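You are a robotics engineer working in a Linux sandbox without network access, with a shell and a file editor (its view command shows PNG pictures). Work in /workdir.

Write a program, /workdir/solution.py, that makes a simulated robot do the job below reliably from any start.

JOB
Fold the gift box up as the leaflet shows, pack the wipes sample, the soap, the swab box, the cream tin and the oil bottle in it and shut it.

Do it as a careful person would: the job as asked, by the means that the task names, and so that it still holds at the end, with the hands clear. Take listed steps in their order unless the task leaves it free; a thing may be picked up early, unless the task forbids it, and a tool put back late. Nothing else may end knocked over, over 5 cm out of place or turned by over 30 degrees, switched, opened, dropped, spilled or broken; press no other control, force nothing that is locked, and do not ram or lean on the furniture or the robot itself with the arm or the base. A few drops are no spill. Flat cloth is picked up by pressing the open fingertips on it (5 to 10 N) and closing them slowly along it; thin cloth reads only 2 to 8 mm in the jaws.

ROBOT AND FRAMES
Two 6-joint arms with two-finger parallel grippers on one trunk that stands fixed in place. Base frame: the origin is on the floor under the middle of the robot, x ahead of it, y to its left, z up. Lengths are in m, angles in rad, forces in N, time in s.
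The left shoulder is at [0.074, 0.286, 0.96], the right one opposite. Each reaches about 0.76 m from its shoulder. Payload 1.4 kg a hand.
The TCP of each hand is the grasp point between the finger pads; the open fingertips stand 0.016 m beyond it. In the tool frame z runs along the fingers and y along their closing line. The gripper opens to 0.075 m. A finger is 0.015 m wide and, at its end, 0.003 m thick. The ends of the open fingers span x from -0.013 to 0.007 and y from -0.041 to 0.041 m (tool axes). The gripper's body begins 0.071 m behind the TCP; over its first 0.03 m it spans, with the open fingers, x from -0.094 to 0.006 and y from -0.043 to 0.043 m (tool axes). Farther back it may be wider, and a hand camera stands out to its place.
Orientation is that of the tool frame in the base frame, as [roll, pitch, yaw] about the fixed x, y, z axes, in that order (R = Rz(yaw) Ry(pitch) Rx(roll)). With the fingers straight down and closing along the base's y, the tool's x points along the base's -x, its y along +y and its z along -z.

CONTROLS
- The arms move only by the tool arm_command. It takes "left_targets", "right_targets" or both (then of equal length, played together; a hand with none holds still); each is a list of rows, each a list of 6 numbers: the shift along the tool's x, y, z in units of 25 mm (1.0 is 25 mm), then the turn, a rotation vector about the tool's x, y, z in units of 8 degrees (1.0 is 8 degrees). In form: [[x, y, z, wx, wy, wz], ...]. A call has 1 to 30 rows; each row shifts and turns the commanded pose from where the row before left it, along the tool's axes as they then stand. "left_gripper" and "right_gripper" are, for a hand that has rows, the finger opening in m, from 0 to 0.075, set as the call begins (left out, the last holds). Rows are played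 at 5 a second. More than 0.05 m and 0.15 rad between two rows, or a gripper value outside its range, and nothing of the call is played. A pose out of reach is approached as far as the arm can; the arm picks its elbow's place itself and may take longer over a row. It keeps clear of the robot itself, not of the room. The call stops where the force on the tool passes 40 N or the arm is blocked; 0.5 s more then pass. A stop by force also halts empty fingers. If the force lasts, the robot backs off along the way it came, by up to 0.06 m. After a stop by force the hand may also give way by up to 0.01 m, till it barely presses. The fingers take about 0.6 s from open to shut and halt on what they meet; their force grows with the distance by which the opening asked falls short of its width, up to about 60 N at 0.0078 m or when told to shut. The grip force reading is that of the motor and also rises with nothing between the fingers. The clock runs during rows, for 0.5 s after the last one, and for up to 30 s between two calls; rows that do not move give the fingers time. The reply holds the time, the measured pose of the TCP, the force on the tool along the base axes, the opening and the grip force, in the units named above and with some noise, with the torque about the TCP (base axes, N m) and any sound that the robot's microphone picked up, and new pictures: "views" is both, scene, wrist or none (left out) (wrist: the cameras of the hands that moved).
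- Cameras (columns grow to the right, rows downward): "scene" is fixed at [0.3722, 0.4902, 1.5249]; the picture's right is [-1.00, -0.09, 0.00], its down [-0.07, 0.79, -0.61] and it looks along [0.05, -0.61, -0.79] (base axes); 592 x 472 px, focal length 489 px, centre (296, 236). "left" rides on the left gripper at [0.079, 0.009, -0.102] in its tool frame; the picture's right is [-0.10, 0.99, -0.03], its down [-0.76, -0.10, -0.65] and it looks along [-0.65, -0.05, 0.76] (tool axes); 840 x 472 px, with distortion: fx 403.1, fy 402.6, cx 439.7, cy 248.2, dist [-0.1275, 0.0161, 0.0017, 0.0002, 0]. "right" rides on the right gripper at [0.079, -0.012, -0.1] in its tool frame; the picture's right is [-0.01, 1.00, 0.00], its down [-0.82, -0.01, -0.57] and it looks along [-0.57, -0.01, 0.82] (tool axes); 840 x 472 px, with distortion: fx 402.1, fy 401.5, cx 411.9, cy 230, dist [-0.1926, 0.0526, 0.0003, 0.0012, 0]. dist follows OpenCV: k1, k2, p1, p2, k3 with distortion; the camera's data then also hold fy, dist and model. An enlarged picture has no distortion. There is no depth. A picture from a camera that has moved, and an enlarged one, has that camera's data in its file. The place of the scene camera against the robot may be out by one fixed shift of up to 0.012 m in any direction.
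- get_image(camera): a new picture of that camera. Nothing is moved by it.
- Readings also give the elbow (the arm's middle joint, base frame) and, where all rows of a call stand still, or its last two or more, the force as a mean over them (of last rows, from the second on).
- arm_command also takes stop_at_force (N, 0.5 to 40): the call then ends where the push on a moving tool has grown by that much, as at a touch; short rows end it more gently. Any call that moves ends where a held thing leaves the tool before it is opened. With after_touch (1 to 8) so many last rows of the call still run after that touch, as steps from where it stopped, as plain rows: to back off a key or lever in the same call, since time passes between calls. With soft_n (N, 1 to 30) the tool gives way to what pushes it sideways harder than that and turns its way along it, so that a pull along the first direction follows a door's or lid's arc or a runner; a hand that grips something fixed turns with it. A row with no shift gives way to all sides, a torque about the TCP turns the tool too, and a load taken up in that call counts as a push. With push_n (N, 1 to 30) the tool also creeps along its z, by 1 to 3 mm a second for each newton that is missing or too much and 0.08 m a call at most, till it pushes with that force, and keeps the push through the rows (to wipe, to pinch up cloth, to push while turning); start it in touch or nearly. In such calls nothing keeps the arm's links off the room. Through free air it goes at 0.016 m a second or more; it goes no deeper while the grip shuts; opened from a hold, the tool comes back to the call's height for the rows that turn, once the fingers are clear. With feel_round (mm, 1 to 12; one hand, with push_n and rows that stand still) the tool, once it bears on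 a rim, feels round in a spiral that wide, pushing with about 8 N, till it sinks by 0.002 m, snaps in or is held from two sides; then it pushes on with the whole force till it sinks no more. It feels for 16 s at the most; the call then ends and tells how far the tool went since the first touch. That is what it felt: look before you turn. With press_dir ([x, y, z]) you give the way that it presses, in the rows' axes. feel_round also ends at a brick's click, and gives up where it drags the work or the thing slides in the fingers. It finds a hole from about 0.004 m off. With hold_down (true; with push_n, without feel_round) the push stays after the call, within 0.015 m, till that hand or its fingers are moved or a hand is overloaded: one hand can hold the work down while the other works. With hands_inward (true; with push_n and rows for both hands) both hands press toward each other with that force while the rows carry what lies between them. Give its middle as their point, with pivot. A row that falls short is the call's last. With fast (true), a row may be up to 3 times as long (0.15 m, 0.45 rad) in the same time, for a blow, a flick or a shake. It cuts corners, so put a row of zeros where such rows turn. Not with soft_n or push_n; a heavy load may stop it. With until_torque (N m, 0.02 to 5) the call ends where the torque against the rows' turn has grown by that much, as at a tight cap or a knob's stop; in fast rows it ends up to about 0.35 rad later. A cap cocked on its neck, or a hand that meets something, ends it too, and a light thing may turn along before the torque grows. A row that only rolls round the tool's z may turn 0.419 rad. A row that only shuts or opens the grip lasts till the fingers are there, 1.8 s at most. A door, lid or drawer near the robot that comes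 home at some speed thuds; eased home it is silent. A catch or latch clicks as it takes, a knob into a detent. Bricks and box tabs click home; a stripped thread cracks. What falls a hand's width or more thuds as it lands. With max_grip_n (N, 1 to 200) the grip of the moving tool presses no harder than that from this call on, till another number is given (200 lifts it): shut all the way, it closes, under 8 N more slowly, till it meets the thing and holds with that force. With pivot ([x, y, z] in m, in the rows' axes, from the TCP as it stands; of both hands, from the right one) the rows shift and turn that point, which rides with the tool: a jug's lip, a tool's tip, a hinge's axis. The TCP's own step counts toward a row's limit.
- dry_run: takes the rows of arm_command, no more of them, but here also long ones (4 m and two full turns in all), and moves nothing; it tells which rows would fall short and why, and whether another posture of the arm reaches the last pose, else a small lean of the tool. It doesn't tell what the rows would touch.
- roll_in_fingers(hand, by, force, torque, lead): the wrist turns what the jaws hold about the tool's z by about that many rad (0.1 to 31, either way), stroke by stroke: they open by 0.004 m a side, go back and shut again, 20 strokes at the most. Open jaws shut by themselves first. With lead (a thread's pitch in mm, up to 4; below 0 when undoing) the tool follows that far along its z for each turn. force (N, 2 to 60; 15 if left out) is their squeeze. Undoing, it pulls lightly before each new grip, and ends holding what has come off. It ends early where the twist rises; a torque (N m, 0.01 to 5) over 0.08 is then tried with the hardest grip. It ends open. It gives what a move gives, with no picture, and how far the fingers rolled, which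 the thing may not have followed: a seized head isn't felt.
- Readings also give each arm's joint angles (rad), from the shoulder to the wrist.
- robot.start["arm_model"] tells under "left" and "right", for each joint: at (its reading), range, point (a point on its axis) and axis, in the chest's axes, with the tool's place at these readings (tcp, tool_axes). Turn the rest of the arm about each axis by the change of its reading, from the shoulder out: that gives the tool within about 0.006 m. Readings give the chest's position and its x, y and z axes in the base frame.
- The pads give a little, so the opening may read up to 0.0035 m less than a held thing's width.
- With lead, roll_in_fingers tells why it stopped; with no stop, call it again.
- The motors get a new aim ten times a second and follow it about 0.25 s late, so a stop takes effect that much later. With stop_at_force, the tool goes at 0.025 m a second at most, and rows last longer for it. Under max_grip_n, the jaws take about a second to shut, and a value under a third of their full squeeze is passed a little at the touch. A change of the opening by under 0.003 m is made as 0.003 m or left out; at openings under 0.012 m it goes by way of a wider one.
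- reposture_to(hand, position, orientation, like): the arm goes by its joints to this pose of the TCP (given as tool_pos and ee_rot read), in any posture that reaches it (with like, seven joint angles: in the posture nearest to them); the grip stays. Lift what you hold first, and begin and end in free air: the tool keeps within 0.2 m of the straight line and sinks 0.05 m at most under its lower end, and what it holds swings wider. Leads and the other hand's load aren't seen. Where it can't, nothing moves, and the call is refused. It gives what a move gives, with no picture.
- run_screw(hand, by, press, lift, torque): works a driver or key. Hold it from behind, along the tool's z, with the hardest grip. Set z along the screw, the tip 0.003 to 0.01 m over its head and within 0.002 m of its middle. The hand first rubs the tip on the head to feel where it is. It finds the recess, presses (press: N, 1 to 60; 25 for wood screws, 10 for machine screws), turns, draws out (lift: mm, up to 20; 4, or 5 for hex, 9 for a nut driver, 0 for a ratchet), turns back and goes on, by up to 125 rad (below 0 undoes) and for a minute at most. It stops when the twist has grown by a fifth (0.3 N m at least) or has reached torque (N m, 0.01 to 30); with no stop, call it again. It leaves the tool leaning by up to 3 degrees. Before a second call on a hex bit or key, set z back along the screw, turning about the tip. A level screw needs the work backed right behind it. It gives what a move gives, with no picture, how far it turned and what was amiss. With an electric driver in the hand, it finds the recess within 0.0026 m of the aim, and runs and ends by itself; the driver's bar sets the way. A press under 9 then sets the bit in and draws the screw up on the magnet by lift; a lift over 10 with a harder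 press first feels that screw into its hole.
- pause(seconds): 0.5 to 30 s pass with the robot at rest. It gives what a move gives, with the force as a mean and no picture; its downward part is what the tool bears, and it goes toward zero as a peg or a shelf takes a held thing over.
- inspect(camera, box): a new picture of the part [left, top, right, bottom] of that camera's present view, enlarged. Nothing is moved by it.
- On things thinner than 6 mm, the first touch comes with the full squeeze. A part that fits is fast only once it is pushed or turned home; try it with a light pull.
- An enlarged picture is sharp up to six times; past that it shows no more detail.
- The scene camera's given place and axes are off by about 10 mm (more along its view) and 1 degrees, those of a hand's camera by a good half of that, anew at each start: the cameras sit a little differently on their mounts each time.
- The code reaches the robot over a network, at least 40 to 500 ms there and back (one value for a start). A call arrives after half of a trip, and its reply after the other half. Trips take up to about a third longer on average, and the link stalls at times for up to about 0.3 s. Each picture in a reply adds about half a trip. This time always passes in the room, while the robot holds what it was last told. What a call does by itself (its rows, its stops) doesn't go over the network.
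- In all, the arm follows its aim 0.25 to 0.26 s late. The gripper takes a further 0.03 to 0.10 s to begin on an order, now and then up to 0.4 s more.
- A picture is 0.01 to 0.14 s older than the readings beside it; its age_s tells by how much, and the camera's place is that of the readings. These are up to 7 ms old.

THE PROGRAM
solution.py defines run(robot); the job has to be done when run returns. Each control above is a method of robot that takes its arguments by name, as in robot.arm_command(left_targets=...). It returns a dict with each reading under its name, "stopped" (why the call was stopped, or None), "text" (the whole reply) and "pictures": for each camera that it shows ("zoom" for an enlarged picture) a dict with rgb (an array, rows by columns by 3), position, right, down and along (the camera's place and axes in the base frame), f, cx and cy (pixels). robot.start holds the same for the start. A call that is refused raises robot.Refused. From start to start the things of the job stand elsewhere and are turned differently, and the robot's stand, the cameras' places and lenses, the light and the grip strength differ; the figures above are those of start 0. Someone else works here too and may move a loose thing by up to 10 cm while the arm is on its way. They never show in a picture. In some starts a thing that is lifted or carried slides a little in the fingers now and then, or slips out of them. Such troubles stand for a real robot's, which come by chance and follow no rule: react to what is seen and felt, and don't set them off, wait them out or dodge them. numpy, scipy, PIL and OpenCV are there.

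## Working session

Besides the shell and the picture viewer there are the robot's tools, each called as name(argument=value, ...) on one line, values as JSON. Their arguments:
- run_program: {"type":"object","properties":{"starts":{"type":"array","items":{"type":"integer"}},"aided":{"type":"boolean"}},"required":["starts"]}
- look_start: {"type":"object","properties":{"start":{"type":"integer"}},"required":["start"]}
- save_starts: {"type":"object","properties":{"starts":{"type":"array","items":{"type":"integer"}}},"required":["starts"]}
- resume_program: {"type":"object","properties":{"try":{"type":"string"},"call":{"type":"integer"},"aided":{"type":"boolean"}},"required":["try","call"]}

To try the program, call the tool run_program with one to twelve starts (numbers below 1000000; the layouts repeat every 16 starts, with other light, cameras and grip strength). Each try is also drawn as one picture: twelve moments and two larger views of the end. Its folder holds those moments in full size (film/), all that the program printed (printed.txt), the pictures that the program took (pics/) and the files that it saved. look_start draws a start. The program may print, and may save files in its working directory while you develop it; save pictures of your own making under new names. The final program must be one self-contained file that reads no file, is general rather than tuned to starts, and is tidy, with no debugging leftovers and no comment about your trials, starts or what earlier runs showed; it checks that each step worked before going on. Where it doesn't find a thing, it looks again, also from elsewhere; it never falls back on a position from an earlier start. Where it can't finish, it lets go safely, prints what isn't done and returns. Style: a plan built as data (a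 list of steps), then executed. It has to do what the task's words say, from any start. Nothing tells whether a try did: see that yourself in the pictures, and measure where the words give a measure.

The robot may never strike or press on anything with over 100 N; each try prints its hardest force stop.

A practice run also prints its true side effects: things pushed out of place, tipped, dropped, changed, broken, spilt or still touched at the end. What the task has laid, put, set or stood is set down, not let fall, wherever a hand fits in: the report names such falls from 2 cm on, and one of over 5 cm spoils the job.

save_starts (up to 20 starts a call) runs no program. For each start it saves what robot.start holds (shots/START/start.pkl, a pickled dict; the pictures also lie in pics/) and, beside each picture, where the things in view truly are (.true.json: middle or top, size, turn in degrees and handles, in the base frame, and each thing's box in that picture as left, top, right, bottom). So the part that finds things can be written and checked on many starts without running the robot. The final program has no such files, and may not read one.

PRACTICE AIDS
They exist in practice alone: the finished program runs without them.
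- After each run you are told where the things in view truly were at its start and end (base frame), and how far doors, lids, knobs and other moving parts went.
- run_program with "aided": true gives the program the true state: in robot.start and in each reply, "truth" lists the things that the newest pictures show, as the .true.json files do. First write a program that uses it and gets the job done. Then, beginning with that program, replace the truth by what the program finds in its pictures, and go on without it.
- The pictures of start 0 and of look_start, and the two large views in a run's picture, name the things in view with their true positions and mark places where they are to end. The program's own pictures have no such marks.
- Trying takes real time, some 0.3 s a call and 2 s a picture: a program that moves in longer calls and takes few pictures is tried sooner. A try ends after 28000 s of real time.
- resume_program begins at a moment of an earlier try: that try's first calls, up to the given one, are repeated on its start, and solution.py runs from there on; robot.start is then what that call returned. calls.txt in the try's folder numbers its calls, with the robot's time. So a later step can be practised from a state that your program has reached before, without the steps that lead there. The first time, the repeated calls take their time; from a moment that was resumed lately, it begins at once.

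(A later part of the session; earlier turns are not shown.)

```bash
cd /workdir && cat src/h_plan.py src/i_steps.py
```

```text
# ---------------------------------------------------------------- finding a way

@dataclass
class Ways:
    """The ways to do a knack: moves from `work` and, if there are any, one of the `holds` by the other hand.

    The knack moves the panel `moved` with all that hangs on it. The panels in `rests` need the table under them;
    the others that hang on `lifts` need room above.
    """
    work: list
    holds: list = ()
    moved: str = None
    rests: tuple = ()
    lifts: str = None
    turns: str = 'whh'

    def woven(self, work, hold):
        """The moves of both hands in one list; the first `turns` go to the work, the hold or both."""
        work, hold = iter(work), iter(hold)
        first = [replace(next(work), together=next(hold)) if who == 'b' else next(work if who == 'w' else hold) for who in self.turns]
        return [*first, *work, *hold]


def variants(knack, *choices):
    """The knack with each mix of the choices; the last choice changes most slowly."""
    return [knack(*choice[::-1]) for choice in product(*choices[::-1])]


def sampled(moves):
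    """Keys that stand for the moves, and the hand's hull at each."""
    keys, hulls, opening = [], [], 75
    for move in filter(lambda move: not move.unless, moves):
        opening = np.mean(move.holds) if move.holds else opening if move.opening is None else move.opening
        for key in move.keys:
            hull = carry(key.pose, hand_points(opening))
            if not keys or key is move.keys[-1] and np.any(key.force) or norm(hull - hulls[-1]).max() > (
                    12 if key is move.keys[-1] else 50):
                keys.append(key)
                hulls.append(hull)
    return keys, np.array(hulls)


def hull_of(moves):
    return sampled(moves)[1].reshape(-1, 3)


HAND_BLOCKS = np.array([[[0, -44, 150], [43, 50, 63]], [[0, 55, 124], [18, 46, 17]], [[0, -32, 74], [30, 38, 13]]])


def clears_box(moves, points):
    """Whether the body of the hand stays off the table and off these points of the box."""
    keys, hulls = sampled(moves)
    local = carry(inv(np.array([key.pose for key in keys])), points)
    touched = (np.abs(local[:, :, None] - HAND_BLOCKS[:, 0]) < HAND_BLOCKS[:, 1] + 5).all(-1).any()
    return not touched and hulls[:, hand_points(0)[:, 2] > 60, 2].min() > 8


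def clears_walls(moves):
    """Whether the fingers stay within the walls of the box."""
    points = hull_of(moves)
    return (np.abs(points[points[:, 2] < 54, :2] - [0, 3]) < [116, 61]).all()


def cheapest_ways(usable, turning, toll):
    """Costs of sliding the box from the first place of a grid to each, and the node before each on the way.

    `usable` tells for each grip at which places it works, and `turning` whether it can turn the box;
    the nodes of an added last layer are the box let go.
    """
    nodes = np.arange(usable.size + toll.size).reshape(-1, *toll.shape)
    gripped, free = nodes[:-1][usable], np.broadcast_to(nodes[-1], usable.shape)[usable]
    links = [(free, gripped, np.where(turning, 300., 500.)[gripped // toll.size]), (gripped, free, np.ones(len(free)))]
    for step in product((-1, 0, 1), repeat=3):
        both = usable & np.roll(usable, step, (1, 2, 3)) & (turning | (step[2] == 0))[:, None, None, None]
        links.append((np.roll(nodes[:-1], step, (1, 2, 3))[both], nodes[:-1][both],
                      np.broadcast_to(toll, both.shape)[both] + 20 * norm(step)))
    starts, ends, costs = (np.concatenate(column) for column in zip(*links))
    graph = csr_matrix((costs, (starts, ends)), (nodes.size, nodes.size))
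    totals, before = dijkstra(graph, indices=usable.size, return_predecessors=True)
    return totals[usable.size:], before


class Planner(Watcher):
    """Picks the way to do a knack, and first shifts the box or the gifts where there is no room for any."""

    def __init__(self, robot):
        super().__init__(robot)
        self.pinned, self.least_leeway, self.cramped = set(), 0, False

    def fixed_relief(self):
        return Relief(self.table, np.maximum(self.fixed, self.gift_heights(self.pinned & self.gifts.keys())))

    def margins(self, moves, frames, relief):
        """For the moves made in each of the frames: the leeway, roughly in degrees, and the arm's balls."""
        hand, (keys, hulls) = moves[0].hand, sampled(moves)
        joints = self.arms[hand].joints(frames[:, None] @ np.array([key.pose for key in keys]))
        pressed = np.reshape([key.pose[:3, 3] for key in keys if key.force[2] < -5], (-1, 3))
        footing = self.support[cells_of(carry(frames, pressed))].min(1, initial=999)
        margin, balls = np.minimum(joint_room(joints).min(1), footing / 3) - 3, np.zeros(joints.shape[:2] + (len(BALL_RADII), 3))
        live = margin > 0
        if live.any():
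            turns = np.swapaxes(frames[live, :3, :3], 1, 2)
            aims = strained(hand, joints[live], [key.force for key in keys] @ turns, [key.moment for key in keys] @ turns)
            balls[live] = arm_balls(hand, joints[live])
            margin[live] = np.min([
                margin[live], joint_room(aims).min(1), trunk_room(balls[live]).min(1) / 2 - 5,
                trunk_room(arm_balls(hand, aims)).min(1) / 2 - 5,
                relief.gap(carry(frames[live], hulls.reshape(-1, 3))).min(1) / 2 - 2,
                relief.gap(balls[live][:, :, OF_FOREARM]).min((1, 2)) / 2 - 25], 0)
        return margin, balls

    def berth(self, frames, points):
        """How far the points, in each of the frames, stay from the small things that are no part of the job."""
        return distance_to((self.fixed > 0) & (distance_to(self.fixed > 160) > 70))[cells_of(carry(frames, points))].min(1)

    def best_ways(self, ways, frames, relief):
        """For each frame, the greatest leeway, and the first moves that have it or have enough."""
        still = box_points(self.angles, [name for name in PANELS if not hangs_on(name, ways.moved)])
        holds = [(hold, *self.margins(hold, frames, relief)) for hold in ways.holds if clears_box(hold, still)]
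        found = [(np.full(len(frames), -1.), None)]
        for moves in filter(lambda moves: clears_box(moves, still), ways.work):
            margin, balls = self.margins(moves, frames, relief)
            if not ways.holds:
                found.append((margin, moves))
            for hold, its_margin, its_balls in holds:
                both = np.minimum(margin, its_margin)
                live = both > 0
                if hold[0].hand != moves[0].hand and live.any():
                    for key in range(its_balls.shape[1]):
                        both[live] = np.minimum(both[live], arms_apart(balls[live], its_balls[live, key:key + 1]).min(1))
                        live = both > 0
                    found.append((both, ways.woven(moves, hold)))
        margins = np.array([margin for margin, _ in found])
        feet = [(0, 0), PANELS[ways.moved or 'floor'].hinge, *(corner * .7 for name in ways.rests for corner in PANELS[name].outline)]
        footing = self.support[cells_of(carry(frames, np.pad(feet, ((0, 0), (0, 1)))))].min(1)
        lifted = [name for name in PANELS if hangs_on(name, ways.lifts) and not any(hangs_on(name, rest) for rest in ways.rests)]
        headroom = carry(frames, box_points(self.angles, lifted))[..., 0].min(1) - 190 if lifted else footing
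        berth = self.berth(frames, box_points(self.angles)[::2]) + (15 if self.cramped else -36)
        leeway = np.min([margins.max(0), footing / 2, headroom / 2, berth / 3], 0)
        return leeway, [found[i][1] for i in np.minimum(margins, 7).argmax(0)]

    def drag_needed(self, ways):
        """How far the flat blank would have to be dragged for one of the ways."""
        spots = grid_round(self.place, 240, 30).reshape(-1, 2)
        leeway, _ = self.best_ways(ways, self.on_table(np.c_[spots, np.full(len(spots), self.place[2])]), self.fixed_relief())
        return norm(spots - self.place[:2])[leeway > 2].min(initial=600)

    def grips(self):
        """Knacks that take hold of the box and slide it along a way."""
        walls = [name for name in ('left side', 'right side') if self.angles[name] > 52]
        grips = [partial(slide_box, self.angles, *choice) for choice in product(walls, HANDS, SPINS, (0, -20, 20))]
        spots = () if self.angles['front wall'] > 80 else (-30, 50, 150) if self.angles['front wall'] < 10 else (50, 150)
        return grips + [partial(drag_blank, *choice) for choice in product(HANDS, spots, ALL_SPINS)]

    def slide_for(self, leeway, relief):
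        """Moves that slide the box to or toward a place where there is leeway, and its poses on the way."""
        steps = [np.fft.fftfreq(count, 1 / count) * step for count, step in ((27, 20), (41, 20), (36, 10))]
        places = self.place + np.stack(np.meshgrid(*steps, indexing='ij'), -1)
        free = (np.abs(places[..., :2] - [370, 140]) < [170, 310]).all(-1) | (norm(places - self.place) < 30)
        frames, points = self.on_table(places), box_points(self.angles)
        few, to_gifts = points[::4], distance_to(self.gift_heights(self.loose_gifts()) > 0)

        def room_at(some):
            placed, footing = carry(some, few), self.support[cells_of(carry(some, [points.mean(0), [0, 0, 0]]))]
            return np.min([relief.gap(placed).min(1) - 15, np.where(placed[..., 2] > 792, placed[..., 0] - 195, 99).min(1), footing.min(1) - 50], 0)

        room, toll = in_batches(room_at, frames[free]), np.zeros(free.shape)
        toll[free] = 120 * in_batches(lambda some: to_gifts[cells_of(carry(some, few))].min(1) < 15, frames[free]) - 5 * np.minimum(room, 0)
        free[free] = room >= min(0, room[0] - 3)
        grips = [grip for grip in self.grips() if clears_box(grip([at()]), points)]
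        usable = np.zeros((len(grips), *free.shape), bool)
        for i, grip in enumerate(grips):
            usable[i][free] = in_batches(lambda some: self.margins(grip([at()]), some, relief)[0], frames[free]) > 2
        costs, before = cheapest_ways(usable, np.array([grip.func is slide_box for grip in grips]), toll)
        frames, order = frames.reshape(-1, 4, 4), np.argsort(costs)[1:np.isfinite(costs).sum()]
        node, best = None, np.inf
        for first in range(0, len(order), 250):
            some = order[first:first + 250]
            if costs[some[0]] > best:
                break
            margin = leeway(frames[some])
            rating = np.where(margin > 1.5, costs[some] + 50 * np.maximum(7 - margin, 0), np.inf)
            if rating.min() < best:
                node, best = usable.size + some[rating.argmin()], rating.min()
        if node is None:
            raise NoRoom('there is no room for it')
        path = [node]
        while before[path[0]] != usable.size:
            path.insert(0, before[path[0]])
        leg = np.array(path[:np.argmax(np.array(path) >= usable.size)])
        way = frames[leg % free.size]
        return grips[leg[0] // free.size](list(inv(self.box) @ way)), way

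    def grasps(self, name, relief=None):
        """The hand, spin, tilt and step of each way to take a gift, the best first."""
        gift, relief, frame = GIFTS[name], relief or self.relief(but=[name]), self.on_table(self.gifts[name])
        grasps = product(HANDS, range(0, 360, 30 if gift.round else 180), range(-44, 45, 11), [0] if gift.round else (0, -15, 15))
        rated = [(self.margins(take(gift, *grasp), frame[None], relief)[0][0], grasp) for grasp in grasps]
        return [grasp for margin, grasp in sorted(rated, key=lambda way: np.abs(way[1][2:]).sum() / 4 - min(way[0], 8)) if margin > 0]

    def gifts_near(self, points):
        return [name for name in self.loose_gifts()
                if name not in self.pinned and GIFTS[name].gap(carry(inv(self.on_table(self.gifts[name])), points)).min() < 9]

    def carry_gift(self, name, grasp, moves, frame, place):
        """Takes a gift after a last look at it, sets it down by these moves and sees that it lies at its new place."""
        gift, hand = GIFTS[name], grasp[0]
        self.perform(take(gift, *grasp)[:1], self.on_table(self.gifts[name]))
        self.confirm(name, hand)
        source = self.gifts[name]
        try:
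            self.perform(take(gift, *grasp)[1:], self.on_table(source))
            self.perform(moves, frame)
        except Mishap:
            if gift.held[0] < self.driver.opening(hand) < gift.held[1]:
                self.perform(put(gift, *grasp), self.on_table(source))
            raise
        self.gifts[name] = place
        self.confirm(name, hand)

    def put_aside(self, name, keep_off, outward=1):
        """Moves a gift away from these points; one that cannot be moved counts as fixed for the rest of the step."""
        gift, relief = GIFTS[name], self.relief(but=[name])
        places = self.chance.uniform([200, -600, -180], [620, 780, 180], (16000, 3))
        places = places[((self.support > 45) & (distance_to(marked(keep_off)) > 60) & (distance_to(self.fixed > 0) > 50))[cells_of(places)]]
        frames = self.on_table(places)
        clear = relief.gap(carry(frames, np.r_[along_edges(gift.outline, 20, 1)[0], [[0, 0, 0]]])).min(1)
        merit = (outward * np.minimum(norm(places[:, :2] - [370, 120]), 500) - .5 * norm(places[:, :2] - self.gifts[name][:2])
                 + 4 * np.minimum(clear, 30) + 3 * np.minimum(self.berth(frames, gift.points), 80)
                 - 3 * np.maximum(norm(np.abs(places[:, :2]) - SHOULDER['left'][:2, 3]), 460))
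        for grasp in self.grasps(name):
            good = (self.margins(put(gift, *grasp[:3]), frames, relief)[0] > 5) & (clear > 12)
            if good.any():
                place = places[good][merit[good].argmax()]
                return self.carry_gift(name, grasp, put(gift, *grasp[:3]), self.on_table(place), place)
        self.pinned.add(name)

    def make_room(self, moves, way):
        """Puts aside the gifts that these moves or the box on its way would meet, and tells whether there were any."""
        swept = np.r_[carry(self.box, hull_of(moves)), carry(way, box_points(self.angles)).reshape(-1, 3)]
        near = self.gifts_near(swept)
        for name in sorted(near, key=lambda name: -len(self.grasps(name))):
            self.put_aside(name, swept[swept[:, 2] < self.table + 60])
        return bool(near)

    def shift_box(self, leeway, relief):
        moves, way = self.slide_for(leeway, relief)
        pinned = len(self.pinned)
        self.make_room(moves, way)
        if len(self.pinned) == pinned:
            self.work_on_box(moves)
            self.move_box(place_of(way[-1]))

    def prepare(self, make_ways):
        """The moves of a way that works, once all has been shifted for it."""
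        for _ in range(15):
            ways, relief = make_ways(self.angles), self.fixed_relief()
            (margin,), (moves,) = self.best_ways(ways, self.box[None], relief)
            if margin <= self.least_leeway:
                self.shift_box(lambda frames: self.best_ways(ways, frames, relief)[0] - self.least_leeway, relief)
            elif not self.make_room(moves, self.box):
                return moves
            self.look()
        raise Mishap('the box does not come to a good place')

    def draw_near(self, name):
        """Drags a gift toward the strip where the hands reach best."""
        x, y, _ = self.gifts[name]
        shift, frame, relief = np.array([370 - x, 250 * np.sign(y) - y]), at(x, y, self.table), self.relief(but=GIFTS)
        shift *= min(1, 110 / norm(shift))
        drags = variants(partial(drag_gift, GIFTS[name], shift), HANDS, variants(leaning, range(0, 360, 20), (15, 40, 52, 60), SPINS))
        leeway = np.array([self.margins(moves, frame[None], relief)[0][0] for moves in drags])
        if leeway.max() > 0:
            self.perform(drags[leeway.argmax()], frame)
            self.search(name, self.gifts.pop(name)[:2] + shift)

    def uncover(self, name):
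        """The ways to take a gift, once neither its place nor the box nor the other gifts keep the hands from it."""
        for _ in range(4):
            grasps, relief = self.grasps(name), self.fixed_relief()
            if grasps:
                return grasps
            grasps = self.grasps(name, relief)
            if not grasps:
                self.draw_near(name)
            for grasp in grasps[:1]:
                hull = carry(self.on_table(self.gifts[name]), hull_of(take(GIFTS[name], *grasp)))
                near = set(self.gifts_near(hull)) - {name}
                for other in near:
                    self.put_aside(other, hull)
                if not near:
                    gaps = distance_to(marked(hull))
                    self.shift_box(lambda frames: gaps[cells_of(carry(frames, box_points(self.angles)))].min(1) / 2 - 12, relief)
                    self.look()
        raise Mishap(f'the {name} cannot be got at')

    def work_on_box(self, moves, leaves=()):
        """Makes the moves, unless a look on arrival shows that the box has been moved."""
        self.make_way(moves, self.box)
        self.do(moves[0], self.box)
        self.confirm_box(moves[0].hand)
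        try:
            for move in moves[1:]:
                self.do(move, self.box)
        finally:
            self.expected = dict(leaves)

    def packed(self, name):
        """Whether a gift lies in the box: in its slot, or else where no hand can take it."""
        if not self.in_box(name):
            return False
        off = GIFTS[name].shift(GIFTS[name].slot, place_of(inv(self.box) @ self.on_table(self.gifts[name])))
        return norm(off) < 25 or not self.grasps(name)

    def pack(self, name):
        x, y, yaw = GIFTS[name].slot
        slot = at(x, y, 2 * HALF_BOARD) @ rz(yaw)
        pairs = []

        def ways(_):
            firsts = {(grasp[0], grasp[2]): grasp for grasp in reversed(self.uncover(name))}
            pairs[:] = [(grasp, put(GIFTS[name], hand, spin, tilt, frame=slot)) for (hand, tilt), grasp in firsts.items() for spin in SPINS]
            return Ways([moves for _, moves in pairs if clears_walls(moves)])

        if name not in self.gifts:
            self.search(name, self.place)
        if self.packed(name):
            return
        try:
            moves = self.prepare(ways)
        except NoRoom:
            self.put_aside(name, carry(self.box, box_points(self.angles)), outward=-1)
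            moves = self.prepare(ways)
        self.carry_gift(name, next(grasp for grasp, its in pairs if its is moves), moves, self.box, place_of(self.box @ slot))

    def attempt(self, step):
        self.pinned, self.driver.clicks = set(), 0
        try:
            step.do(self)
            self.least_leeway, self.cramped, self.missed = 0, False, {}
        except TROUBLES as mishap:
            print(f'  trouble: {mishap}')
            self.least_leeway = 4 * isinstance(mishap, OutOfReach)
            self.cramped |= isinstance(mishap, NoRoom)
            self.let_go()
        self.persist(self.look)
# ---------------------------------------------------------------- the plan

@dataclass
class Fold:
    """A step that folds. It `leaves` panels at about these angles, and has worked once they have those it `needs`."""
    part: str
    what: str
    ways: callable
    leaves: dict
    needs: dict

    def done(self, job):
        return all(max(map(job.angles.get, np.atleast_1d(names))) >= angle for names, angle in self.needs.items())

    def do(self, job):
        job.work_on_box(job.prepare(self.ways), self.leaves)


@dataclass
class Pack:
    part: str
    what: str

    def done(self, job):
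        return job.packed(self.part)

    def do(self, job):
        job.pack(self.part)


TILTS, WIDE_TILTS, VEERS = (0, -15, 15), (0, -15, 15, -30, 30), (0, -30, 30)


def ways(knack, *choices, **terms):
    """Gives, for the panels' angles, the ways to do a knack with each mix of the choices."""
    return lambda angles: Ways(variants(partial(knack, angles), *choices), **terms)


def floor_holds(y, heading, lean):
    stances = variants(leaning, (heading - 40, heading, heading + 40), [lean], ALL_SPINS)
    return variants(hold_down, HANDS, [(0, y, 2 * HALF_BOARD)], stances)


def side_steps(side):
    wall, ears = side + ' side', (side + ' front ear', side + ' back ear')

    def levers(angles):
        return ways(lever_side, [max(ears, key=angles.get)], HANDS, SPINS, (0, -12, 12, -24, 24), moved=wall)(angles)

    return [
        Fold(wall, 'bend an ear up', ways(nip_ear, ears, HANDS, SPINS, moved=wall, rests=ears), dict.fromkeys(ears, 10), {ears: 11}),
        Fold(wall, 'lever it up by that ear', levers, {wall: 30}, {wall: 18}),
        Fold(wall, 'stand it up', ways(partial(clamp_over, goal=112, moment=220, press=3, wait=8),
                                       [wall], HANDS, SPINS, (15, 35), WIDE_TILTS, moved=wall), {wall: 62}, {wall: 52})]


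def crease_step(wall):
    return Fold(wall + "'s crease", 'press it home', ways(partial(clamp_over, goal=133, moment=220, press=3, wait=22),
                                                          [wall], HANDS, SPINS, (0, 15, 35), WIDE_TILTS, moved=wall), {wall: 80}, {wall: 73})


def ear_step(ear):
    return Fold(ear, 'turn it in', ways(twist_ear, [ear], HANDS, SPINS, moved=ear), {ear: 93}, {ear: 82})


def front_steps():
    wall, top, inner, ears = 'front wall', 'wall top', 'inner wall', ('left front ear', 'right front ear')
    holds = floor_holds(24, 90, 38)
    locked = dict.fromkeys((wall, top, inner, 'left side', 'right side', *ears), 89)
    return [
        Fold(wall, 'start its fold', ways(tip_box, ears, HANDS, SPINS, [48], rests=(wall, top, inner), lifts='floor'), {wall: 24}, {wall: 14}),
        Fold(wall, 'push it up', ways(partial(push_up, goal=91, reach=78, moment=250, wait=20),
                                      [wall], HANDS, ALL_SPINS, VEERS, holds=holds, moved=wall, lifts=wall), {wall: 50}, {wall: 38}),
        Fold(wall, 'bend its top over', ways(partial(clamp_over, goal=136, moment=370, press=14, wait=16, depth=2, squeeze=36, exactly=True),
                                             [top], HANDS, SPINS, [38], TILTS, moved=wall, lifts=wall), {wall: 44, top: 53}, {top: 41}),
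        Fold(wall, 'tuck the inner wall in', ways(tuck_front, HANDS, SPINS, (90, 270), TILTS, holds=holds, moved=wall, lifts=wall),
             locked, {wall: 80, top: 60, inner: 65})]


def lid_step(part):
    return Fold(part, 'start the fold of the back wall, which lifts the lid off the table',
                ways(tip_box, ('left back ear', 'right back ear'), HANDS, SPINS, [45], rests=('lid',), lifts='floor'),
                {'back wall': 18}, {'back wall': 10})


def wing_steps(wing):
    return [
        lid_step(wing),
        Fold(wing, 'start its fold', ways(partial(clamp_over, goal=108, moment=220, press=1, wait=3, depth=5, exactly=True),
                                          [wing], HANDS, SPINS, [40], WIDE_TILTS, moved='back wall'), {wing: 58}, {wing: 40}),
        Fold(wing, 'crease it', ways(partial(sweep_over, goal=165, wait=18),
                                     [wing], HANDS, SPINS, TILTS, moved='back wall', rests=('lid',), lifts='floor'), {wing: 98}, {wing: 88})]


def closings(angles):
    holds = variants(partial(tuck_flap, angles), HANDS, WIDE_TILTS)
    return ways(shut_lid, HANDS, SPINS, TILTS, holds=holds, moved='back wall', lifts='floor', turns='whhwhhbhbb')(angles)


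def order_of_sides(job):
    """The handier side comes first, unless the other one points away from the robot: a flat blank cannot be turned."""
    left, right = (job.drag_needed(side_steps(side)[0].ways(FLAT)) for side in HANDS)
    return HANDS if left + 700 * cos(job.place[2]) ** 3 < right else HANDS[::-1]


def make_plan(far, near):
    """The steps in the leaflet's order. Those for one part follow each other, and each makes the earlier ones needless."""
    back = 'back wall'
    return [
        *side_steps(far), *side_steps(near),
        *(crease_step(side + ' side') for side in (near, far)),
        *(ear_step(f'{side} {end} ear') for side in (far, near) for end in ('back', 'front')),
        *front_steps(),
        lid_step('flap'),
        Fold('flap', 'fold it in', ways(partial(clamp_over, goal=128, moment=340, press=3.5, wait=5),
                                        ['flap'], HANDS, SPINS, [35], TILTS, moved=back), {'flap': 63}, {'flap': 52}),
        *wing_steps(near + ' wing'), *wing_steps(far + ' wing'),
        Fold(back, 'push it up', ways(partial(push_up, goal=98, reach=135, moment=330, wait=15),
                                      [back], HANDS, ALL_SPINS, VEERS, holds=floor_holds(-10, -90, 30), moved=back, lifts=back), {back: 47}, {back: 36}),
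        *(Pack(name, what) for what in ('pack it', 'put it back in its slot') for name in GIFTS),
        Fold('lid', 'shut it with the wings and the flap inside', closings, {back: 88, 'lid': 95, 'flap': 86},
             {back: 82, 'lid': 85, 'flap': 45, 'left wing': 65, 'right wing': 65})]


def pending(job, steps):
    """The step of one part that is next, or None once the last has worked."""
    return next(iter(steps[max((i + 1 for i, step in enumerate(steps) if step.done(job)), default=0):]), None)


def execute(job, plan):
    """Works through the plan, looking after each step whether it has worked, and strikes out the parts that are done."""
    while plan:
        steps = list(takewhile(lambda step: step.part == plan[0].part, plan))
        for _ in range(8 + 3 * len(steps)):
            step = pending(job, steps)
            if step:
                print(f'{step.part}: {step.what}')
                job.attempt(step)
        if pending(job, steps):
            raise Lost('the step does not work')
        del plan[:len(steps)]


def run(robot):
    job, plan = Planner(robot), make_plan(*HANDS)
    try:
        job.persist(job.survey)
        plan = make_plan(*order_of_sides(job))
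        execute(job, plan)
        print('The box is folded, packed and shut.')
    except Lost as reason:
        print(f'Giving up, as {reason}. Not done: {", ".join(dict.fromkeys(step.part for step in plan))}.')
    with suppress(Lost):
        job.persist(job.park)
```

```bash
cd /workdir && sed -n 89,150p runs/087_start65/out.txt | cut -c1-220; sed -n 226,240p runs/087_start65/out.txt | cut -c1-220
```

```text
S 163-233 rs stand [335,99,-15] fw=0 rs=65 rfe=2
M slide right [335,99,-15] -> [415,99,-35] 6s
  way right [137,0,28] z [0,-3,9] y [0,-9,-3] q [42,65,-39,44,10,-33]
  hover [1.5 0.6 0. ]
  239 1 r d[0,-2,3] 0deg F[1,0,0] o30.4 g0 lid=0
  240 2 r d[2,-1,-1] 0deg F[-1,-2,-1] o2.3 g24 rs=90 [343,101,733,-16,0]
  241 3 r d[-3,1,1] 1deg F[3,2,0] o2.3 g23 rs=88 [416,104,734,-34,1]
  242 4 r d[1,1,-3] 0deg F[2,2,-1] o30.4 g0 rs=65 [415,104,732,-34,0]
  look 248 2 0.83  err [-2,0,0] 
  way left [-148,84,1] z [0,1,10] y [-10,0,0] q [-11,34,29,28,-3,24]
  hover [0.6 1.7 0.1]
  252 1 l d[0,-3,-2] 1deg F[-2,-1,-24] o67.9 g0
  253 2 l d[0,0,-2] 1deg F[-1,-4,-21] o63.2 g10 [416,106,732,-35,0]
  254 3 l d[1,0,-5] 1deg F[0,-5,-18] o48.4 g16 lbe=38 [416,102,732,-34,0]
  255 4 l d[-2,3,-1] 1deg F[-1,-1,1] o75.1 g0 lbe=14 [414,100,732,-33,0]
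  look 261 2 0.90  err [-1,1,0] 
S 233-261 ls bend [410,98,-34] lbe=14
M slide right [410,98,-34] -> [390,38,-34] 6s
  way right [138,0,28] z [0,-3,9] y [0,-9,-3] q [35,71,-51,48,6,-21]
  hover [2.4 3.6 0.2]
  265 1 r d[1,0,4] 0deg F[1,2,1] o30.2 g0
  266 2 r d[0,-2,-3] 0deg F[-1,-2,0] o2.3 g31 rs=90 [415,103,732,-33,0]
  267 3 r d[-1,1,-3] 1deg F[0,-1,-1] o2.3 g31 [396,47,732,-34,0]
  268 4 r d[0,2,-2] 0deg F[-1,-1,0] o30.4 g0 rs=65
  look 274 2 0.81 UNSURE err [0,2,0] 
  look 280 4 0.82  err [-1,1,0] 
  way right [-145,87,3] z [0,-4,9] y [0,-9,-4] q [64,65,-33,31,-4,6]
  hover [1.4 1.  0. ]
  286 1 r d[-2,-1,3] 0deg F[0,2,0] o55.7 g0
  287 2 r d[-3,-1,0] 0deg F[0,-2,0] o38.6 g21 [394,48,732,-34,0]
  289 3 r d[-1,-1,0] 0deg F[0,1,0] o38.3 g21 ls=62 [395,47,735,-34,1]
  290 4 r d[1,-2,-5] 1deg F[0,-2,0] o38.6 g21 ls=26 lbe=12 [395,43,732,-34,0]
  291 5 r d[0,-5,-12] 2deg F[0,0,2] o54.5 g0 bw=-5 ls=16 lbe=5 [403,41,757,-31,8]
  heard thud
  look 297 2 0.89  err [-1,2,0] 
S 261-297 ls lever [362,-47,-53] ls=27
  way right [0,0,57] z [0,0,10] y [-10,0,0] q [21,18,37,32,-1,19]
  gift cream tin [332,-258,0] true [52,-254,-153] 180 [-0.009, 0.009]
T   trouble: the cream tin is not where it was
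  look 314 2 0.86  err [-1,1,0] 
S 297-314 ls stand [361,-48,-52]  FAILED
  way right [0,0,57] z [0,0,10] y [0,10,0] q [1,15,43,30,-1,89]
  gift cream tin [335,-259,0] true [52,-254,-153] 180 [-0.009, 0.009]
  way right [0,0,5] z [0,0,10] y [0,10,0] q [1,25,45,18,-1,89]
  321 0 r d[1,0,0] 0deg F[0,0,0] o69.9 g0 bw=-0 ls=26 lbe=12 [367,-47,732,-52,0]
  323 1 r d[0,-1,-1] 0deg F[0,0,0] o56.3 g11 [372,-40,732,-51,0]
T   trouble: the fingers do not hold what they should
  look 331 2 0.78  err [-2,0,0] 
S 314-331 ls stand [366,-43,-52]  FAILED
  way right [0,0,57] z [0,0,10] y [0,10,0] q [1,15,42,31,-1,89]
  gift cream tin [334,-259,0] true [52,-254,-153] 180 [-0.009, 0.009]
  way right [0,0,5] z [0,0,10] y [0,10,0] q [1,25,45,18,-1,89]
  338 0 r d[0,1,0] 0deg F[0,0,-1] o69.9 g0
  340 1 r d[0,0,-1] 0deg F[0,0,-2] o55.7 g10
T   trouble: the fingers do not hold what they should
  look 348 2 0.84  err [-1,2,0] 
S 331-348 ls stand [367,-41,-52]  FAILED
  way right [0,0,57] z [0,0,10] y [0,10,0] q [1,15,42,30,-1,89]
  gift cream tin [334,-259,0] true [52,-254,-153] 180 [-0.009, 0.009]
  way right [0,0,5] z [0,0,10] y [0,10,0] q [1,25,45,18,-1,89]
  353 0 r d[0,0,0] 0deg F[0,0,0] o69.9 g0
  355 1 r d[0,-1,-1] 0deg F[0,0,0] o55.7 g5
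S 494-509 ls stand [366,-41,-52]  FAILED
M aside wipes sample [332,-256,-84] [332,-256,-84]
M aside cream tin [329,-260,0] [329,-260,0]
  look 515 2 0.91  err [-1,2,0] 
  way left [-148,0,9] z [-2,3,9] y [-1,-10,2] q [-28,31,41,10,-19,-65]
  hover [ 1.3  0.1 -0.3]
  521 1 l d[0,0,2] 0deg F[0,-1,0] o38.0 g0
  522 2 l d[2,-1,2] 1deg F[-1,0,-2] o2.0 g56 fw=1 ls=74 [376,-42,733,-51,1]
  524 3 l d[2,-1,4] 1deg F[0,0,-1] o2.0 g56 bw=-3 lid=2 ls=111 [375,-44,733,-51,1]
  525 4 l d[1,-3,2] 1deg F[-1,0,-1] o2.0 g56 bw=-1 ls=82 [371,-43,733,-51,1]
  526 5 l d[0,-3,-1] 1deg F[0,0,0] o25.2 g0 ls=64
  look 532 2 0.89  err [0,2,0] 
S 509-532 ls stand [367,-45,-52] ls=65
  way right [10,12,60] z [2,2,10] y [10,0,-2] q [17,59,-34,47,9,18]
  gift soap [558,-103,-180] true [556,-102,-178] 0 [0.73, 0.75]
```

```bash
cd /workdir && cat src/g_job.py src/gg_watch.py
```

```text
# ---------------------------------------------------------------- the worker

PARKED = {'left': np.array([60., 5, 5, 80, 0, 0]), 'right': np.array([-60., 5, 5, 80, 0, 0])}
LADEN_HAND = np.r_[hand_points(75), [[0, -38, 0], [0, 0, 0], [0, 38, 0]]]


class Worker:
    """Knows where things are, and moves the arms among them."""

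    def __init__(self, robot):
        self.driver = Driver(robot)
        self.arms = {hand: Arm(hand) for hand in HANDS}
        self.trims = {hand: np.zeros(3) for hand in HANDS}
        self.sunk = 0
        self.chance = np.random.default_rng(0)
        self.table = 740.
        self.place = None
        self.angles = dict(FLAT)
        self.expected = {}
        self.gifts = {}
        self.fixed = empty_map()
        self.support = empty_map()

    @property
    def box(self):
        return self.on_table(self.place)

    def on_table(self, places):
        return at(places[..., 0], places[..., 1], self.table) @ rz(places[..., 2])

    def gift_points(self, name):
        return carry(self.on_table(self.gifts[name]), GIFTS[name].points)

    def in_box(self, name):
        return name in self.gifts and (np.abs(carry(inv(self.box), self.gift_points(name))[:, :2]) < [128, 72]).all()

    def loose_gifts(self):
        return [name for name in self.gifts if not self.in_box(name)]

    def move_box(self, place):
        """Notes a new place for the box and what is in it."""
        for name in list(filter(self.in_box, self.gifts)):
            self.gifts[name] = place_of(self.on_table(place) @ inv(self.box) @ self.on_table(self.gifts[name]))
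        self.place = place

    def gift_heights(self, names):
        heights = empty_map()
        for name in names:
            stamp(heights, self.gift_points(name)[:len(GIFTS[name].outline)], GIFTS[name].size[2])
        return heights

    def relief(self, but=()):
        heights = np.maximum(self.fixed, self.gift_heights(self.gifts.keys() - but))
        if self.place is not None:
            points = carry(self.box, np.r_[box_points(self.angles), box_points({**self.angles, **self.expected})])
            raised = empty_map()
            np.maximum.at(raised, cells_of(points), points[:, 2] - self.table - 2 * HALF_BOARD)
            heights = np.maximum(heights, cv2.morphologyEx(raised, cv2.MORPH_CLOSE, np.ones((5, 5))))
        return Relief(self.table, heights)

    def room_for(self, hand, joints, other_joints, relief):
        """The least gap between the arm and the room, the trunk or the other arm."""
        arm, balls = self.arms[hand], arm_balls(hand, joints)
        hull = carry(arm.mount() @ hand_pose(hand, joints + arm.errors[:6]), LADEN_HAND)
        return np.min([relief.gap(hull).min(-1) - 8, hull[..., 2].min(-1) - self.table,
                       relief.gap(balls[..., OF_FOREARM, :]).min(-1) - 45, trunk_room(balls) - 5,
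                       arms_apart(balls, arm_balls(OTHER[hand], other_joints)) - 15], 0)

    def route(self, hand, goal):
        """Joint angles along a free way to the goal."""
        start, other, relief = self.driver.joints(hand), self.driver.joints(OTHER[hand]), self.relief()
        ends, shares = np.array([start, goal]), np.linspace(0, 1, 13)[1:, None]
        end_room, end_tips = self.room_for(hand, ends, other, relief), hand_pose(hand, ends)[:, :3, 3]
        via, found = ends.mean(0), []
        for count, spread in ((1, 0), (60, 12), (200, 30), (100, 8)):
            vias = via + self.chance.normal(0, spread, (count, 1, 6))
            vias = vias[(joint_room(vias[:, 0]) > 2) | (count == 1)]
            ways = np.concatenate([start + (vias - start) * shares, vias + (goal - vias) * shares], 1)
            from_ends = norm(hand_pose(hand, ways)[..., None, :3, 3] - end_tips)
            wanted = np.minimum((end_room - 3 + from_ends / 4).min(-1), 30)
            lack = np.maximum(wanted - self.room_for(hand, ways, other, relief), 0).sum(1)
            found += zip(20 * lack + norm(np.diff(ways, axis=1)).sum(1), lack, vias[:, 0], ways)
            _, least, via, way = min(found, key=lambda entry: entry[0])
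            if least == 0:
                break
        return way

    def rows_along(self, hand, way):
        """Rows that follow the joint angles in strides as long as allowed."""
        way = np.r_[[self.driver.joints(hand)], way]
        fine = np.array([np.interp(np.linspace(0, 1, 241), np.linspace(0, 1, len(way)), joint) for joint in way.T]).T
        poses = hand_pose(hand, fine)
        steps = to_vector(inv(poses[:-1]) @ poses[1:])
        effort = np.r_[0, np.maximum(norm(steps[:, :3]) / 36, norm(steps[:, 3:]) / 7).cumsum()]
        marks = np.linspace(0, effort[-1], int(effort[-1]) + 2)[1:-1]
        return self.driver.rows_through(hand, [*poses[np.searchsorted(effort, marks)], poses[-1]], 46, 8.5)

    def travel(self, hand, goal, opening=75):
        self.driver.play({hand: self.rows_along(hand, self.route(hand, goal))}, **grip_of(hand, opening))
        self.driver.anchor(hand)
        self.trims[hand] = np.zeros(3)

    def park(self, *hands):
        for hand in hands or HANDS:
            if np.abs(self.driver.joints(hand) - PARKED[hand]).max() > 1:
                self.travel(hand, PARKED[hand])

    def rows_of(self, move, frame):
        keys = [key.placed(at(*self.trims[move.hand]) @ frame) for key in move.keys]
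        poses = [self.arms[move.hand].command(key.pose, key.force, key.moment) for key in keys]
        return self.driver.rows_through(move.hand, poses, move.stride, move.swing)

    def tips(self, hand):
        return self.arms[hand].true_pose(self.driver.read(hand))[:3, 3]

    def miss(self, move, frame):
        return (frame @ move.keys[-1].pose)[:3, 3] - self.tips(move.hand)

    def close_in(self, move, frame):
        """Trims the commands till the hand truly stands at the last key."""
        for _ in range(4):
            if norm(self.miss(move, frame)) > 1.5:
                self.trims[move.hand] = np.clip(self.trims[move.hand] + .8 * self.miss(move, frame), -12, 12)
                self.driver.play({move.hand: self.rows_of(replace(move, keys=move.keys[-1:] * 3), frame)})

    def do(self, move, frame):
        if move.unless and move.unless(self):
            return
        height = self.tips(move.hand)[2]
        if move.arrive:
            self.travel(move.hand, self.arms[move.hand].joints(frame @ move.keys[0].pose), move.opening)
        else:
            paths = {part.hand: self.rows_of(part, frame) for part in (move, move.together) if part}
            self.driver.play(paths, move.wait, move.loosely, move.snaps, **grip_of(move.hand, move.opening, move.squeeze))
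        self.sunk = height - self.tips(move.hand)[2]
        if move.holds and self.driver.opening(move.hand) > move.holds[1]:
            self.driver.play({move.hand: [self.driver.commanded[move.hand]]}, 1)
        if move.holds and not move.holds[0] < self.driver.opening(move.hand) < move.holds[1]:
            raise Mishap('the fingers do not hold what they should')
        if move.check and not move.check(self):
            raise Mishap('the card does not give way')
        if move.exactly:
            self.close_in(move, frame)
        if move.locates:
            across = (frame @ move.keys[-1].pose)[:3, 0] * [1, 1, 0]
            self.move_box(self.place - across * (self.miss(move, frame) @ across))

    def make_way(self, moves, frame):
        """Takes the other arm out of the way of the hand that moves first."""
        hand = moves[0].hand
        poses = frame @ np.array([key.pose for move in moves if move.hand == hand for key in move.keys])
        other = arm_balls(OTHER[hand], self.driver.joints(OTHER[hand]))
        if arms_apart(arm_balls(hand, self.arms[hand].joints(poses)), other).min() < 60 or (
                other[0, 2] < self.table + 190 and all(move.hand == hand for move in moves)):
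            self.park(OTHER[hand])

    def perform(self, moves, frame):
        self.make_way(moves, frame)
        for move in moves:
            self.do(move, frame)

    def persist(self, deed):
        """Tries a few times what the job cannot go on without."""
        for _ in range(3):
            try:
                return deed()
            except TROUBLES as mishap:
                print(f'  trouble: {mishap}')
                self.let_go()
        raise Lost('the trouble does not go away')

    def let_go(self):
        """Takes the load off each hand that is low, opens it a little and draws it out along its fingers."""
        for hand in HANDS:
            pose = self.driver.read(hand)
            if pose[2, 3] < self.table + 120:
                pose = at(z=14 * (self.driver.opening(hand) < .8)) @ pose
                with suppress(Mishap):
                    self.driver.play({hand: self.driver.rows_through(hand, [pose], 10)})
                joints = np.clip(joints_for(hand, at(z=[0, 0, 10, 30]) @ pose @ at(z=[0, 0, 35, 60])), *(JOINT_RANGE * .99))
                with suppress(Mishap):
                    self.driver.play({hand: self.driver.rows_through(hand, hand_pose(hand, joints), 15)},
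                                     **grip_of(hand, self.driver.opening(hand) + 16))
# ---------------------------------------------------------------- looking

class Watcher(Worker):
    """Finds out where things are."""

    def __init__(self, robot):
        super().__init__(robot)
        self.lenses = {hand: View(robot.start['pictures'][hand], hand, self.driver.read(hand)) for hand in HANDS}
        self.views, self.sightings, self.missed = [], [], {}

    def picture(self, hand):
        reply = self.driver.robot.get_image(camera=hand)
        read = read_pose(reply, hand) if hand + '_tool_pos' in reply else self.driver.read(hand)
        other_arm = arm_balls(OTHER[hand], self.driver.joints(OTHER[hand]))
        return self.corrected(View(reply['pictures'][hand], hand, read, self.driver.opening(hand), other_arm))

    def corrected(self, view):
        view.pose = self.arms[view.hand].true_camera(view.read, view.given)
        return view

    def lookouts(self, hand, middle, heights, count):
        """Poses round a spot that the hand is free to take, and the joint angles for them."""
        low, high = [-400, -400, heights[0], -180, 0, -180], [400, 400, heights[1], 180, 50, 180]
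        x, y, z, way, lean, roll = self.chance.uniform(low, high, (count, 6)).T
        poses = at(middle[0] + x, middle[1] + y, self.table + z) @ rz(way) @ ry(lean) @ rz(roll)
        joints = self.arms[hand].joints(poses)
        free = joint_room(joints) > 4
        room = partial(self.room_for, hand, other_joints=self.driver.joints(OTHER[hand]), relief=self.relief())
        free[free] = in_batches(room, joints[free]) > 30
        return poses[free], joints[free]

    def take_watch(self, hand, points, eyes=()):
        """Moves a hand to where its camera sees the points well, from another side than the eyes; gives the camera's place."""
        middle, lens = points.mean(0), self.lenses[hand]
        poses, joints = self.lookouts(hand, middle, (130, 330), 16000)
        if not len(poses):
            raise Mishap('there is no place to look from')
        cameras = (poses @ inv(lens.read) @ lens.given)[:, :3, 3]
        rays = (cameras - middle) / norm(cameras - middle)[:, None]
        merit = (2 * in_sight(lens, poses, points).mean(1) - norm(cameras - middle) / 600 + np.minimum(rays[:, 2], .88)
                 - np.abs(joints - self.driver.joints(hand)).max(1) / 700)
        for eye in eyes:
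            merit -= rays @ (eye - middle) / norm(eye - middle)
        if len(eyes) % 2:
            merit -= 2 * shadowed(eyes[-1], points, arm_balls(hand, joints)).mean(1)
        other_arm = arm_balls(OTHER[hand], self.driver.joints(OTHER[hand]))
        best = max(np.argsort(-merit)[:60], key=lambda i: merit[i] - 2 * np.mean(
            behind_trunk(cameras[i], points) | shadowed(cameras[i], points, other_arm) & len(eyes) % 2))
        self.travel(hand, joints[best])
        return cameras[best]

    def look_round(self, hand, middle):
        """A view of the table round this spot."""
        self.take_watch(hand, np.c_[grid_round(np.array(middle), 150, 60).reshape(-1, 2), np.full(36, self.table)])
        return self.picture(hand)

    def spot_blank(self):
        """Finds the blank by the scene camera or else by looking round, and makes sure of it by a hand camera."""
        self.place, self.fixed = None, np.where(MAP_XY[..., 0] < 480, 150, TALLEST).astype(np.float32)
        self.park()
        views = [View(reply['pictures']['scene']) for reply in (self.driver.robot.start, self.driver.robot.get_image(camera='scene'))]
        for hand, y in product(HANDS, (None, 250, None, 100, 400)):
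            guess, _ = find_blank(views, self.table)
            self.park(OTHER[hand])
            view = self.look_round(hand, (370, y) if y else carry(self.on_table(guess), [[0, 50, 0]])[0, :2])
            views.append(view)
            for veer, place in product((0, -20, 20, -40, 40), (guess, find_blank([view], self.table)[0])):
                found = camera_on_blank(view, inv(self.on_table(place) @ at(y=50) @ rz(veer) @ at(y=-50)) @ view.pose, 90)
                if found:
                    self.place = place_of(view.pose @ inv(found[0]))
                    return
        raise Mishap('the flat box is not to be seen')

    def blank_cells(self):
        return stamp(empty_map(), carry(self.box, np.pad(BLANK, ((0, 0), (0, 1)))), 1)

    def sight_blank(self, hand, count, heights, share):
        """Takes pictures of the blank from postures that differ as much as they can."""
        self.park(OTHER[hand])
        poses, joints = self.lookouts(hand, carry(self.box, [[0, 50, 0]])[0], heights, 50000)
        shown = in_sight(self.lenses[hand], poses, carry(self.box, along_edges(BLANK, 30, 4)[0])).mean(1)
        merit = np.minimum(shown, share) - norm(poses[:, :2, 3] - self.place[:2]) / 3000
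        joints = joints[np.argsort(-merit)[:max(20, len(poses) // 9)]]
        taken = [joints_for(hand, view.read) for view, _, _ in self.sightings if view.hand == hand]
        chosen = []
        for _ in range(min(count, len(joints))):
            apart = norm((joints[:, None] - np.array(taken + chosen or [joints.mean(0)])) * [1, 1, 1, 1.5, 2, .7]).min(1)
            chosen.append(joints[apart.argmax() if taken or chosen else apart.argmin()])
        while chosen:
            self.travel(hand, chosen.pop(np.abs(np.array(chosen) - self.driver.joints(hand)).max(1).argmin()))
            self.note_blank(self.picture(hand))

    def note_blank(self, view):
        self.views.append(view)
        found = camera_on_blank(view, inv(self.box) @ view.pose)
        if found:
            self.sightings.append((view, *found))
            self.place, self.table = calibrate(self.arms, self.sightings, self.place, self.table)

    def map_table(self):
        self.support, _ = map_room(list(map(self.corrected, self.views)), self.table, self.blank_cells(), [])
        self.gifts, self.fixed = {}, empty_map()
        for name in sorted(GIFTS, key=lambda name: GIFTS[name].tint is None):
            others = [] if GIFTS[name].tint else list(self.gifts.values())
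            self.seek(name, self.views, *((np.mean(others, 0), 330) if others else (self.place, 700)), .22)
        self.support, self.fixed = map_room(self.views, self.table, self.blank_cells(), list(map(self.gift_points, self.gifts)))

    def survey(self):
        """Finds the blank, the gifts and all else on the table, and gauges the arms and cameras by the blank."""
        self.spot_blank()
        self.fixed[self.blank_cells() > 0] = 0
        self.views, self.sightings = [], []
        for hand, outward in zip(HANDS, (1, -1)):
            self.sight_blank(hand, 5, (120, 300), .65)
            for x, y in ((330, 260), (480, 330), (370, 420)):
                self.views.append(self.look_round(hand, (x, carry(self.box, [[0, 50, 0]])[0, 1] + outward * y)))
        if min(sum(view.hand == hand for view, _, _ in self.sightings) for hand in HANDS) < 2:
            raise Mishap('the flat box has not been seen well enough')
        self.map_table()
        for hand in reversed(HANDS):
            self.sight_blank(hand, 5, (45, 130), .45)
        self.map_table()

    def hidden(self, view, points):
        return behind_robot(view, points) | behind_panels(view.pose[:3, 3], points, placed_panels(self.box, self.angles))

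    def seek(self, name, views, middle, reach, least=.3):
        """Notes the place of a gift if the views show it near this spot, and tells whether they do."""
        taken = np.maximum(self.fixed, self.gift_heights(self.gifts.keys() - {name})) > 0
        images = [(view, tints(view)) for view in views]
        spot = partial(spot_gift, GIFTS[name], images, self.table, hidden=self.hidden, taken=shrunk(taken, 5) | (self.support < -30))
        rough, _ = spot(grid_round(middle, reach, CELL), range(0, 360, 20))
        place, match = spot(grid_round(rough, 66, 1.5), range(-180, 180, 3))
        if match > least:
            self.gifts[name] = place
        return match > least

    def newly_missed(self, name, place):
        """Notes that a glance has missed a thing; that counts for nothing where a closer search has found it since the last miss."""
        former, self.missed[name] = self.missed.get(name, np.inf), place
        return norm((place - former)[:2]) > 14

    def confirm(self, name, hand):
        """Checks by the camera of the hand above a gift that it lies there; a shallow view tells little of its distance."""
        former, view = self.gifts[name], self.picture(hand)
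        seen = self.seek(name, [view], former, 60, .17)
        x, y, z = np.r_[former[:2], self.table] - view.pose[:3, 3]
        sight, doubt = rz(atan2(y, x))[:3, :3], np.hypot([2 - 4 * np.hypot(x, y) / z, 2, 3], 5)
        shift = GIFTS[name].shift(former, self.gifts[name]) @ sight
        seen = seen and norm(shift / doubt) < 3.5
        if not seen and self.newly_missed(name, former):
            self.search(name, self.gifts.pop(name))
            raise Mishap(f'the {name} is not where it was')
        self.gifts[name] = former + seen * sight @ (shift * (5 / doubt) ** 2)

    def search(self, name, first):
        """Looks for a lost gift all over the table, beginning at this place."""
        spots = sorted(product((300, 480), range(-350, 700, 200)), key=lambda spot: norm(spot - first[:2]))
        for middle in [first[:2], first[:2], self.place[:2], *spots]:
            hand = 'left' if middle[1] > 0 else 'right'
            self.park(OTHER[hand])
            view = self.look_round(hand, middle)
            if self.seek(name, [view], np.array(middle), 250):
                self.take_watch(hand, self.gift_points(name))
                if self.seek(name, [view, self.picture(hand)], self.gifts.pop(name), 60, .33):
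                    return
        raise Mishap(f'the {name} is not to be found')

    def box_fit(self, views, place, scatter=35):
        likely = [np.r_[place, [angles[name] for name in FLAT]] for angles in ({**self.angles, **self.expected}, self.angles)]
        return BoxFit(views, self.table, likely, self.chance, scatter)

    def track(self, views):
        """Notes where the views show the box. Gives its angles, how well it agrees with the views, and whether that is beyond doubt."""
        found = self.box_fit(views, self.place).best()
        if found[0] < .45:
            found = max(found, self.box_fit(views, self.box_fit(views, self.place, 100).roughly()).best(), key=lambda fit: fit[0])
        agreement, state, sure = found
        if agreement > 0:
            self.move_box(state[:3])
        return dict(zip(FLAT, state[3:])), agreement, sure

    def confirm_box(self, hand):
        """Checks by the camera of the hand above the box that it lies there, and corrects its place for that hand."""
        fit = self.box_fit([self.picture(hand)], self.place)
        fit.spreads[:3] = 4, 4, .7
        states = np.array([fit.polished(state)[0] for state in (fit.slid(fit.likely[0]), fit.likely[0])])
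        state = states[fit.rating(states).argmax()]
        seen = norm((state[:3] - self.place) * [1, 1, 2]) < 14
        if not seen and self.newly_missed('box', self.place):
            raise Mishap('the box has been moved')
        if seen and fit.agreement(state) > .5:
            self.move_box(state[:3])

    def look(self):
        """Finds anew where the box lies, how it is folded and where the gifts in and near it are."""
        angles = {**self.angles, **self.expected}
        points = np.r_[self.chance.choice(box_points(angles), 35), self.chance.choice(box_points(angles, self.expected or PANELS), 25)]
        views, eyes = [], []
        for turn in range(4):
            for hand in sorted(HANDS, key=lambda hand: self.driver.read(hand)[2, 3]):
                eyes.append(self.take_watch(hand, carry(self.box, points), eyes))
            views = views[-2:] + [self.picture(hand) for hand in HANDS]
            angles, agreement, sure = self.track(views)
            if agreement > .45 and (sure or turn):
                break
        if agreement < .1:
            raise Lost('the box does not lie on the table as it should')
        self.angles, self.expected = angles, {}
        for name, former in list(self.gifts.items()):
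            if self.seek(name, views, former, 150, .42) and norm((self.gifts[name] - former)[:2]) < 15:
                self.gifts[name] = former
```

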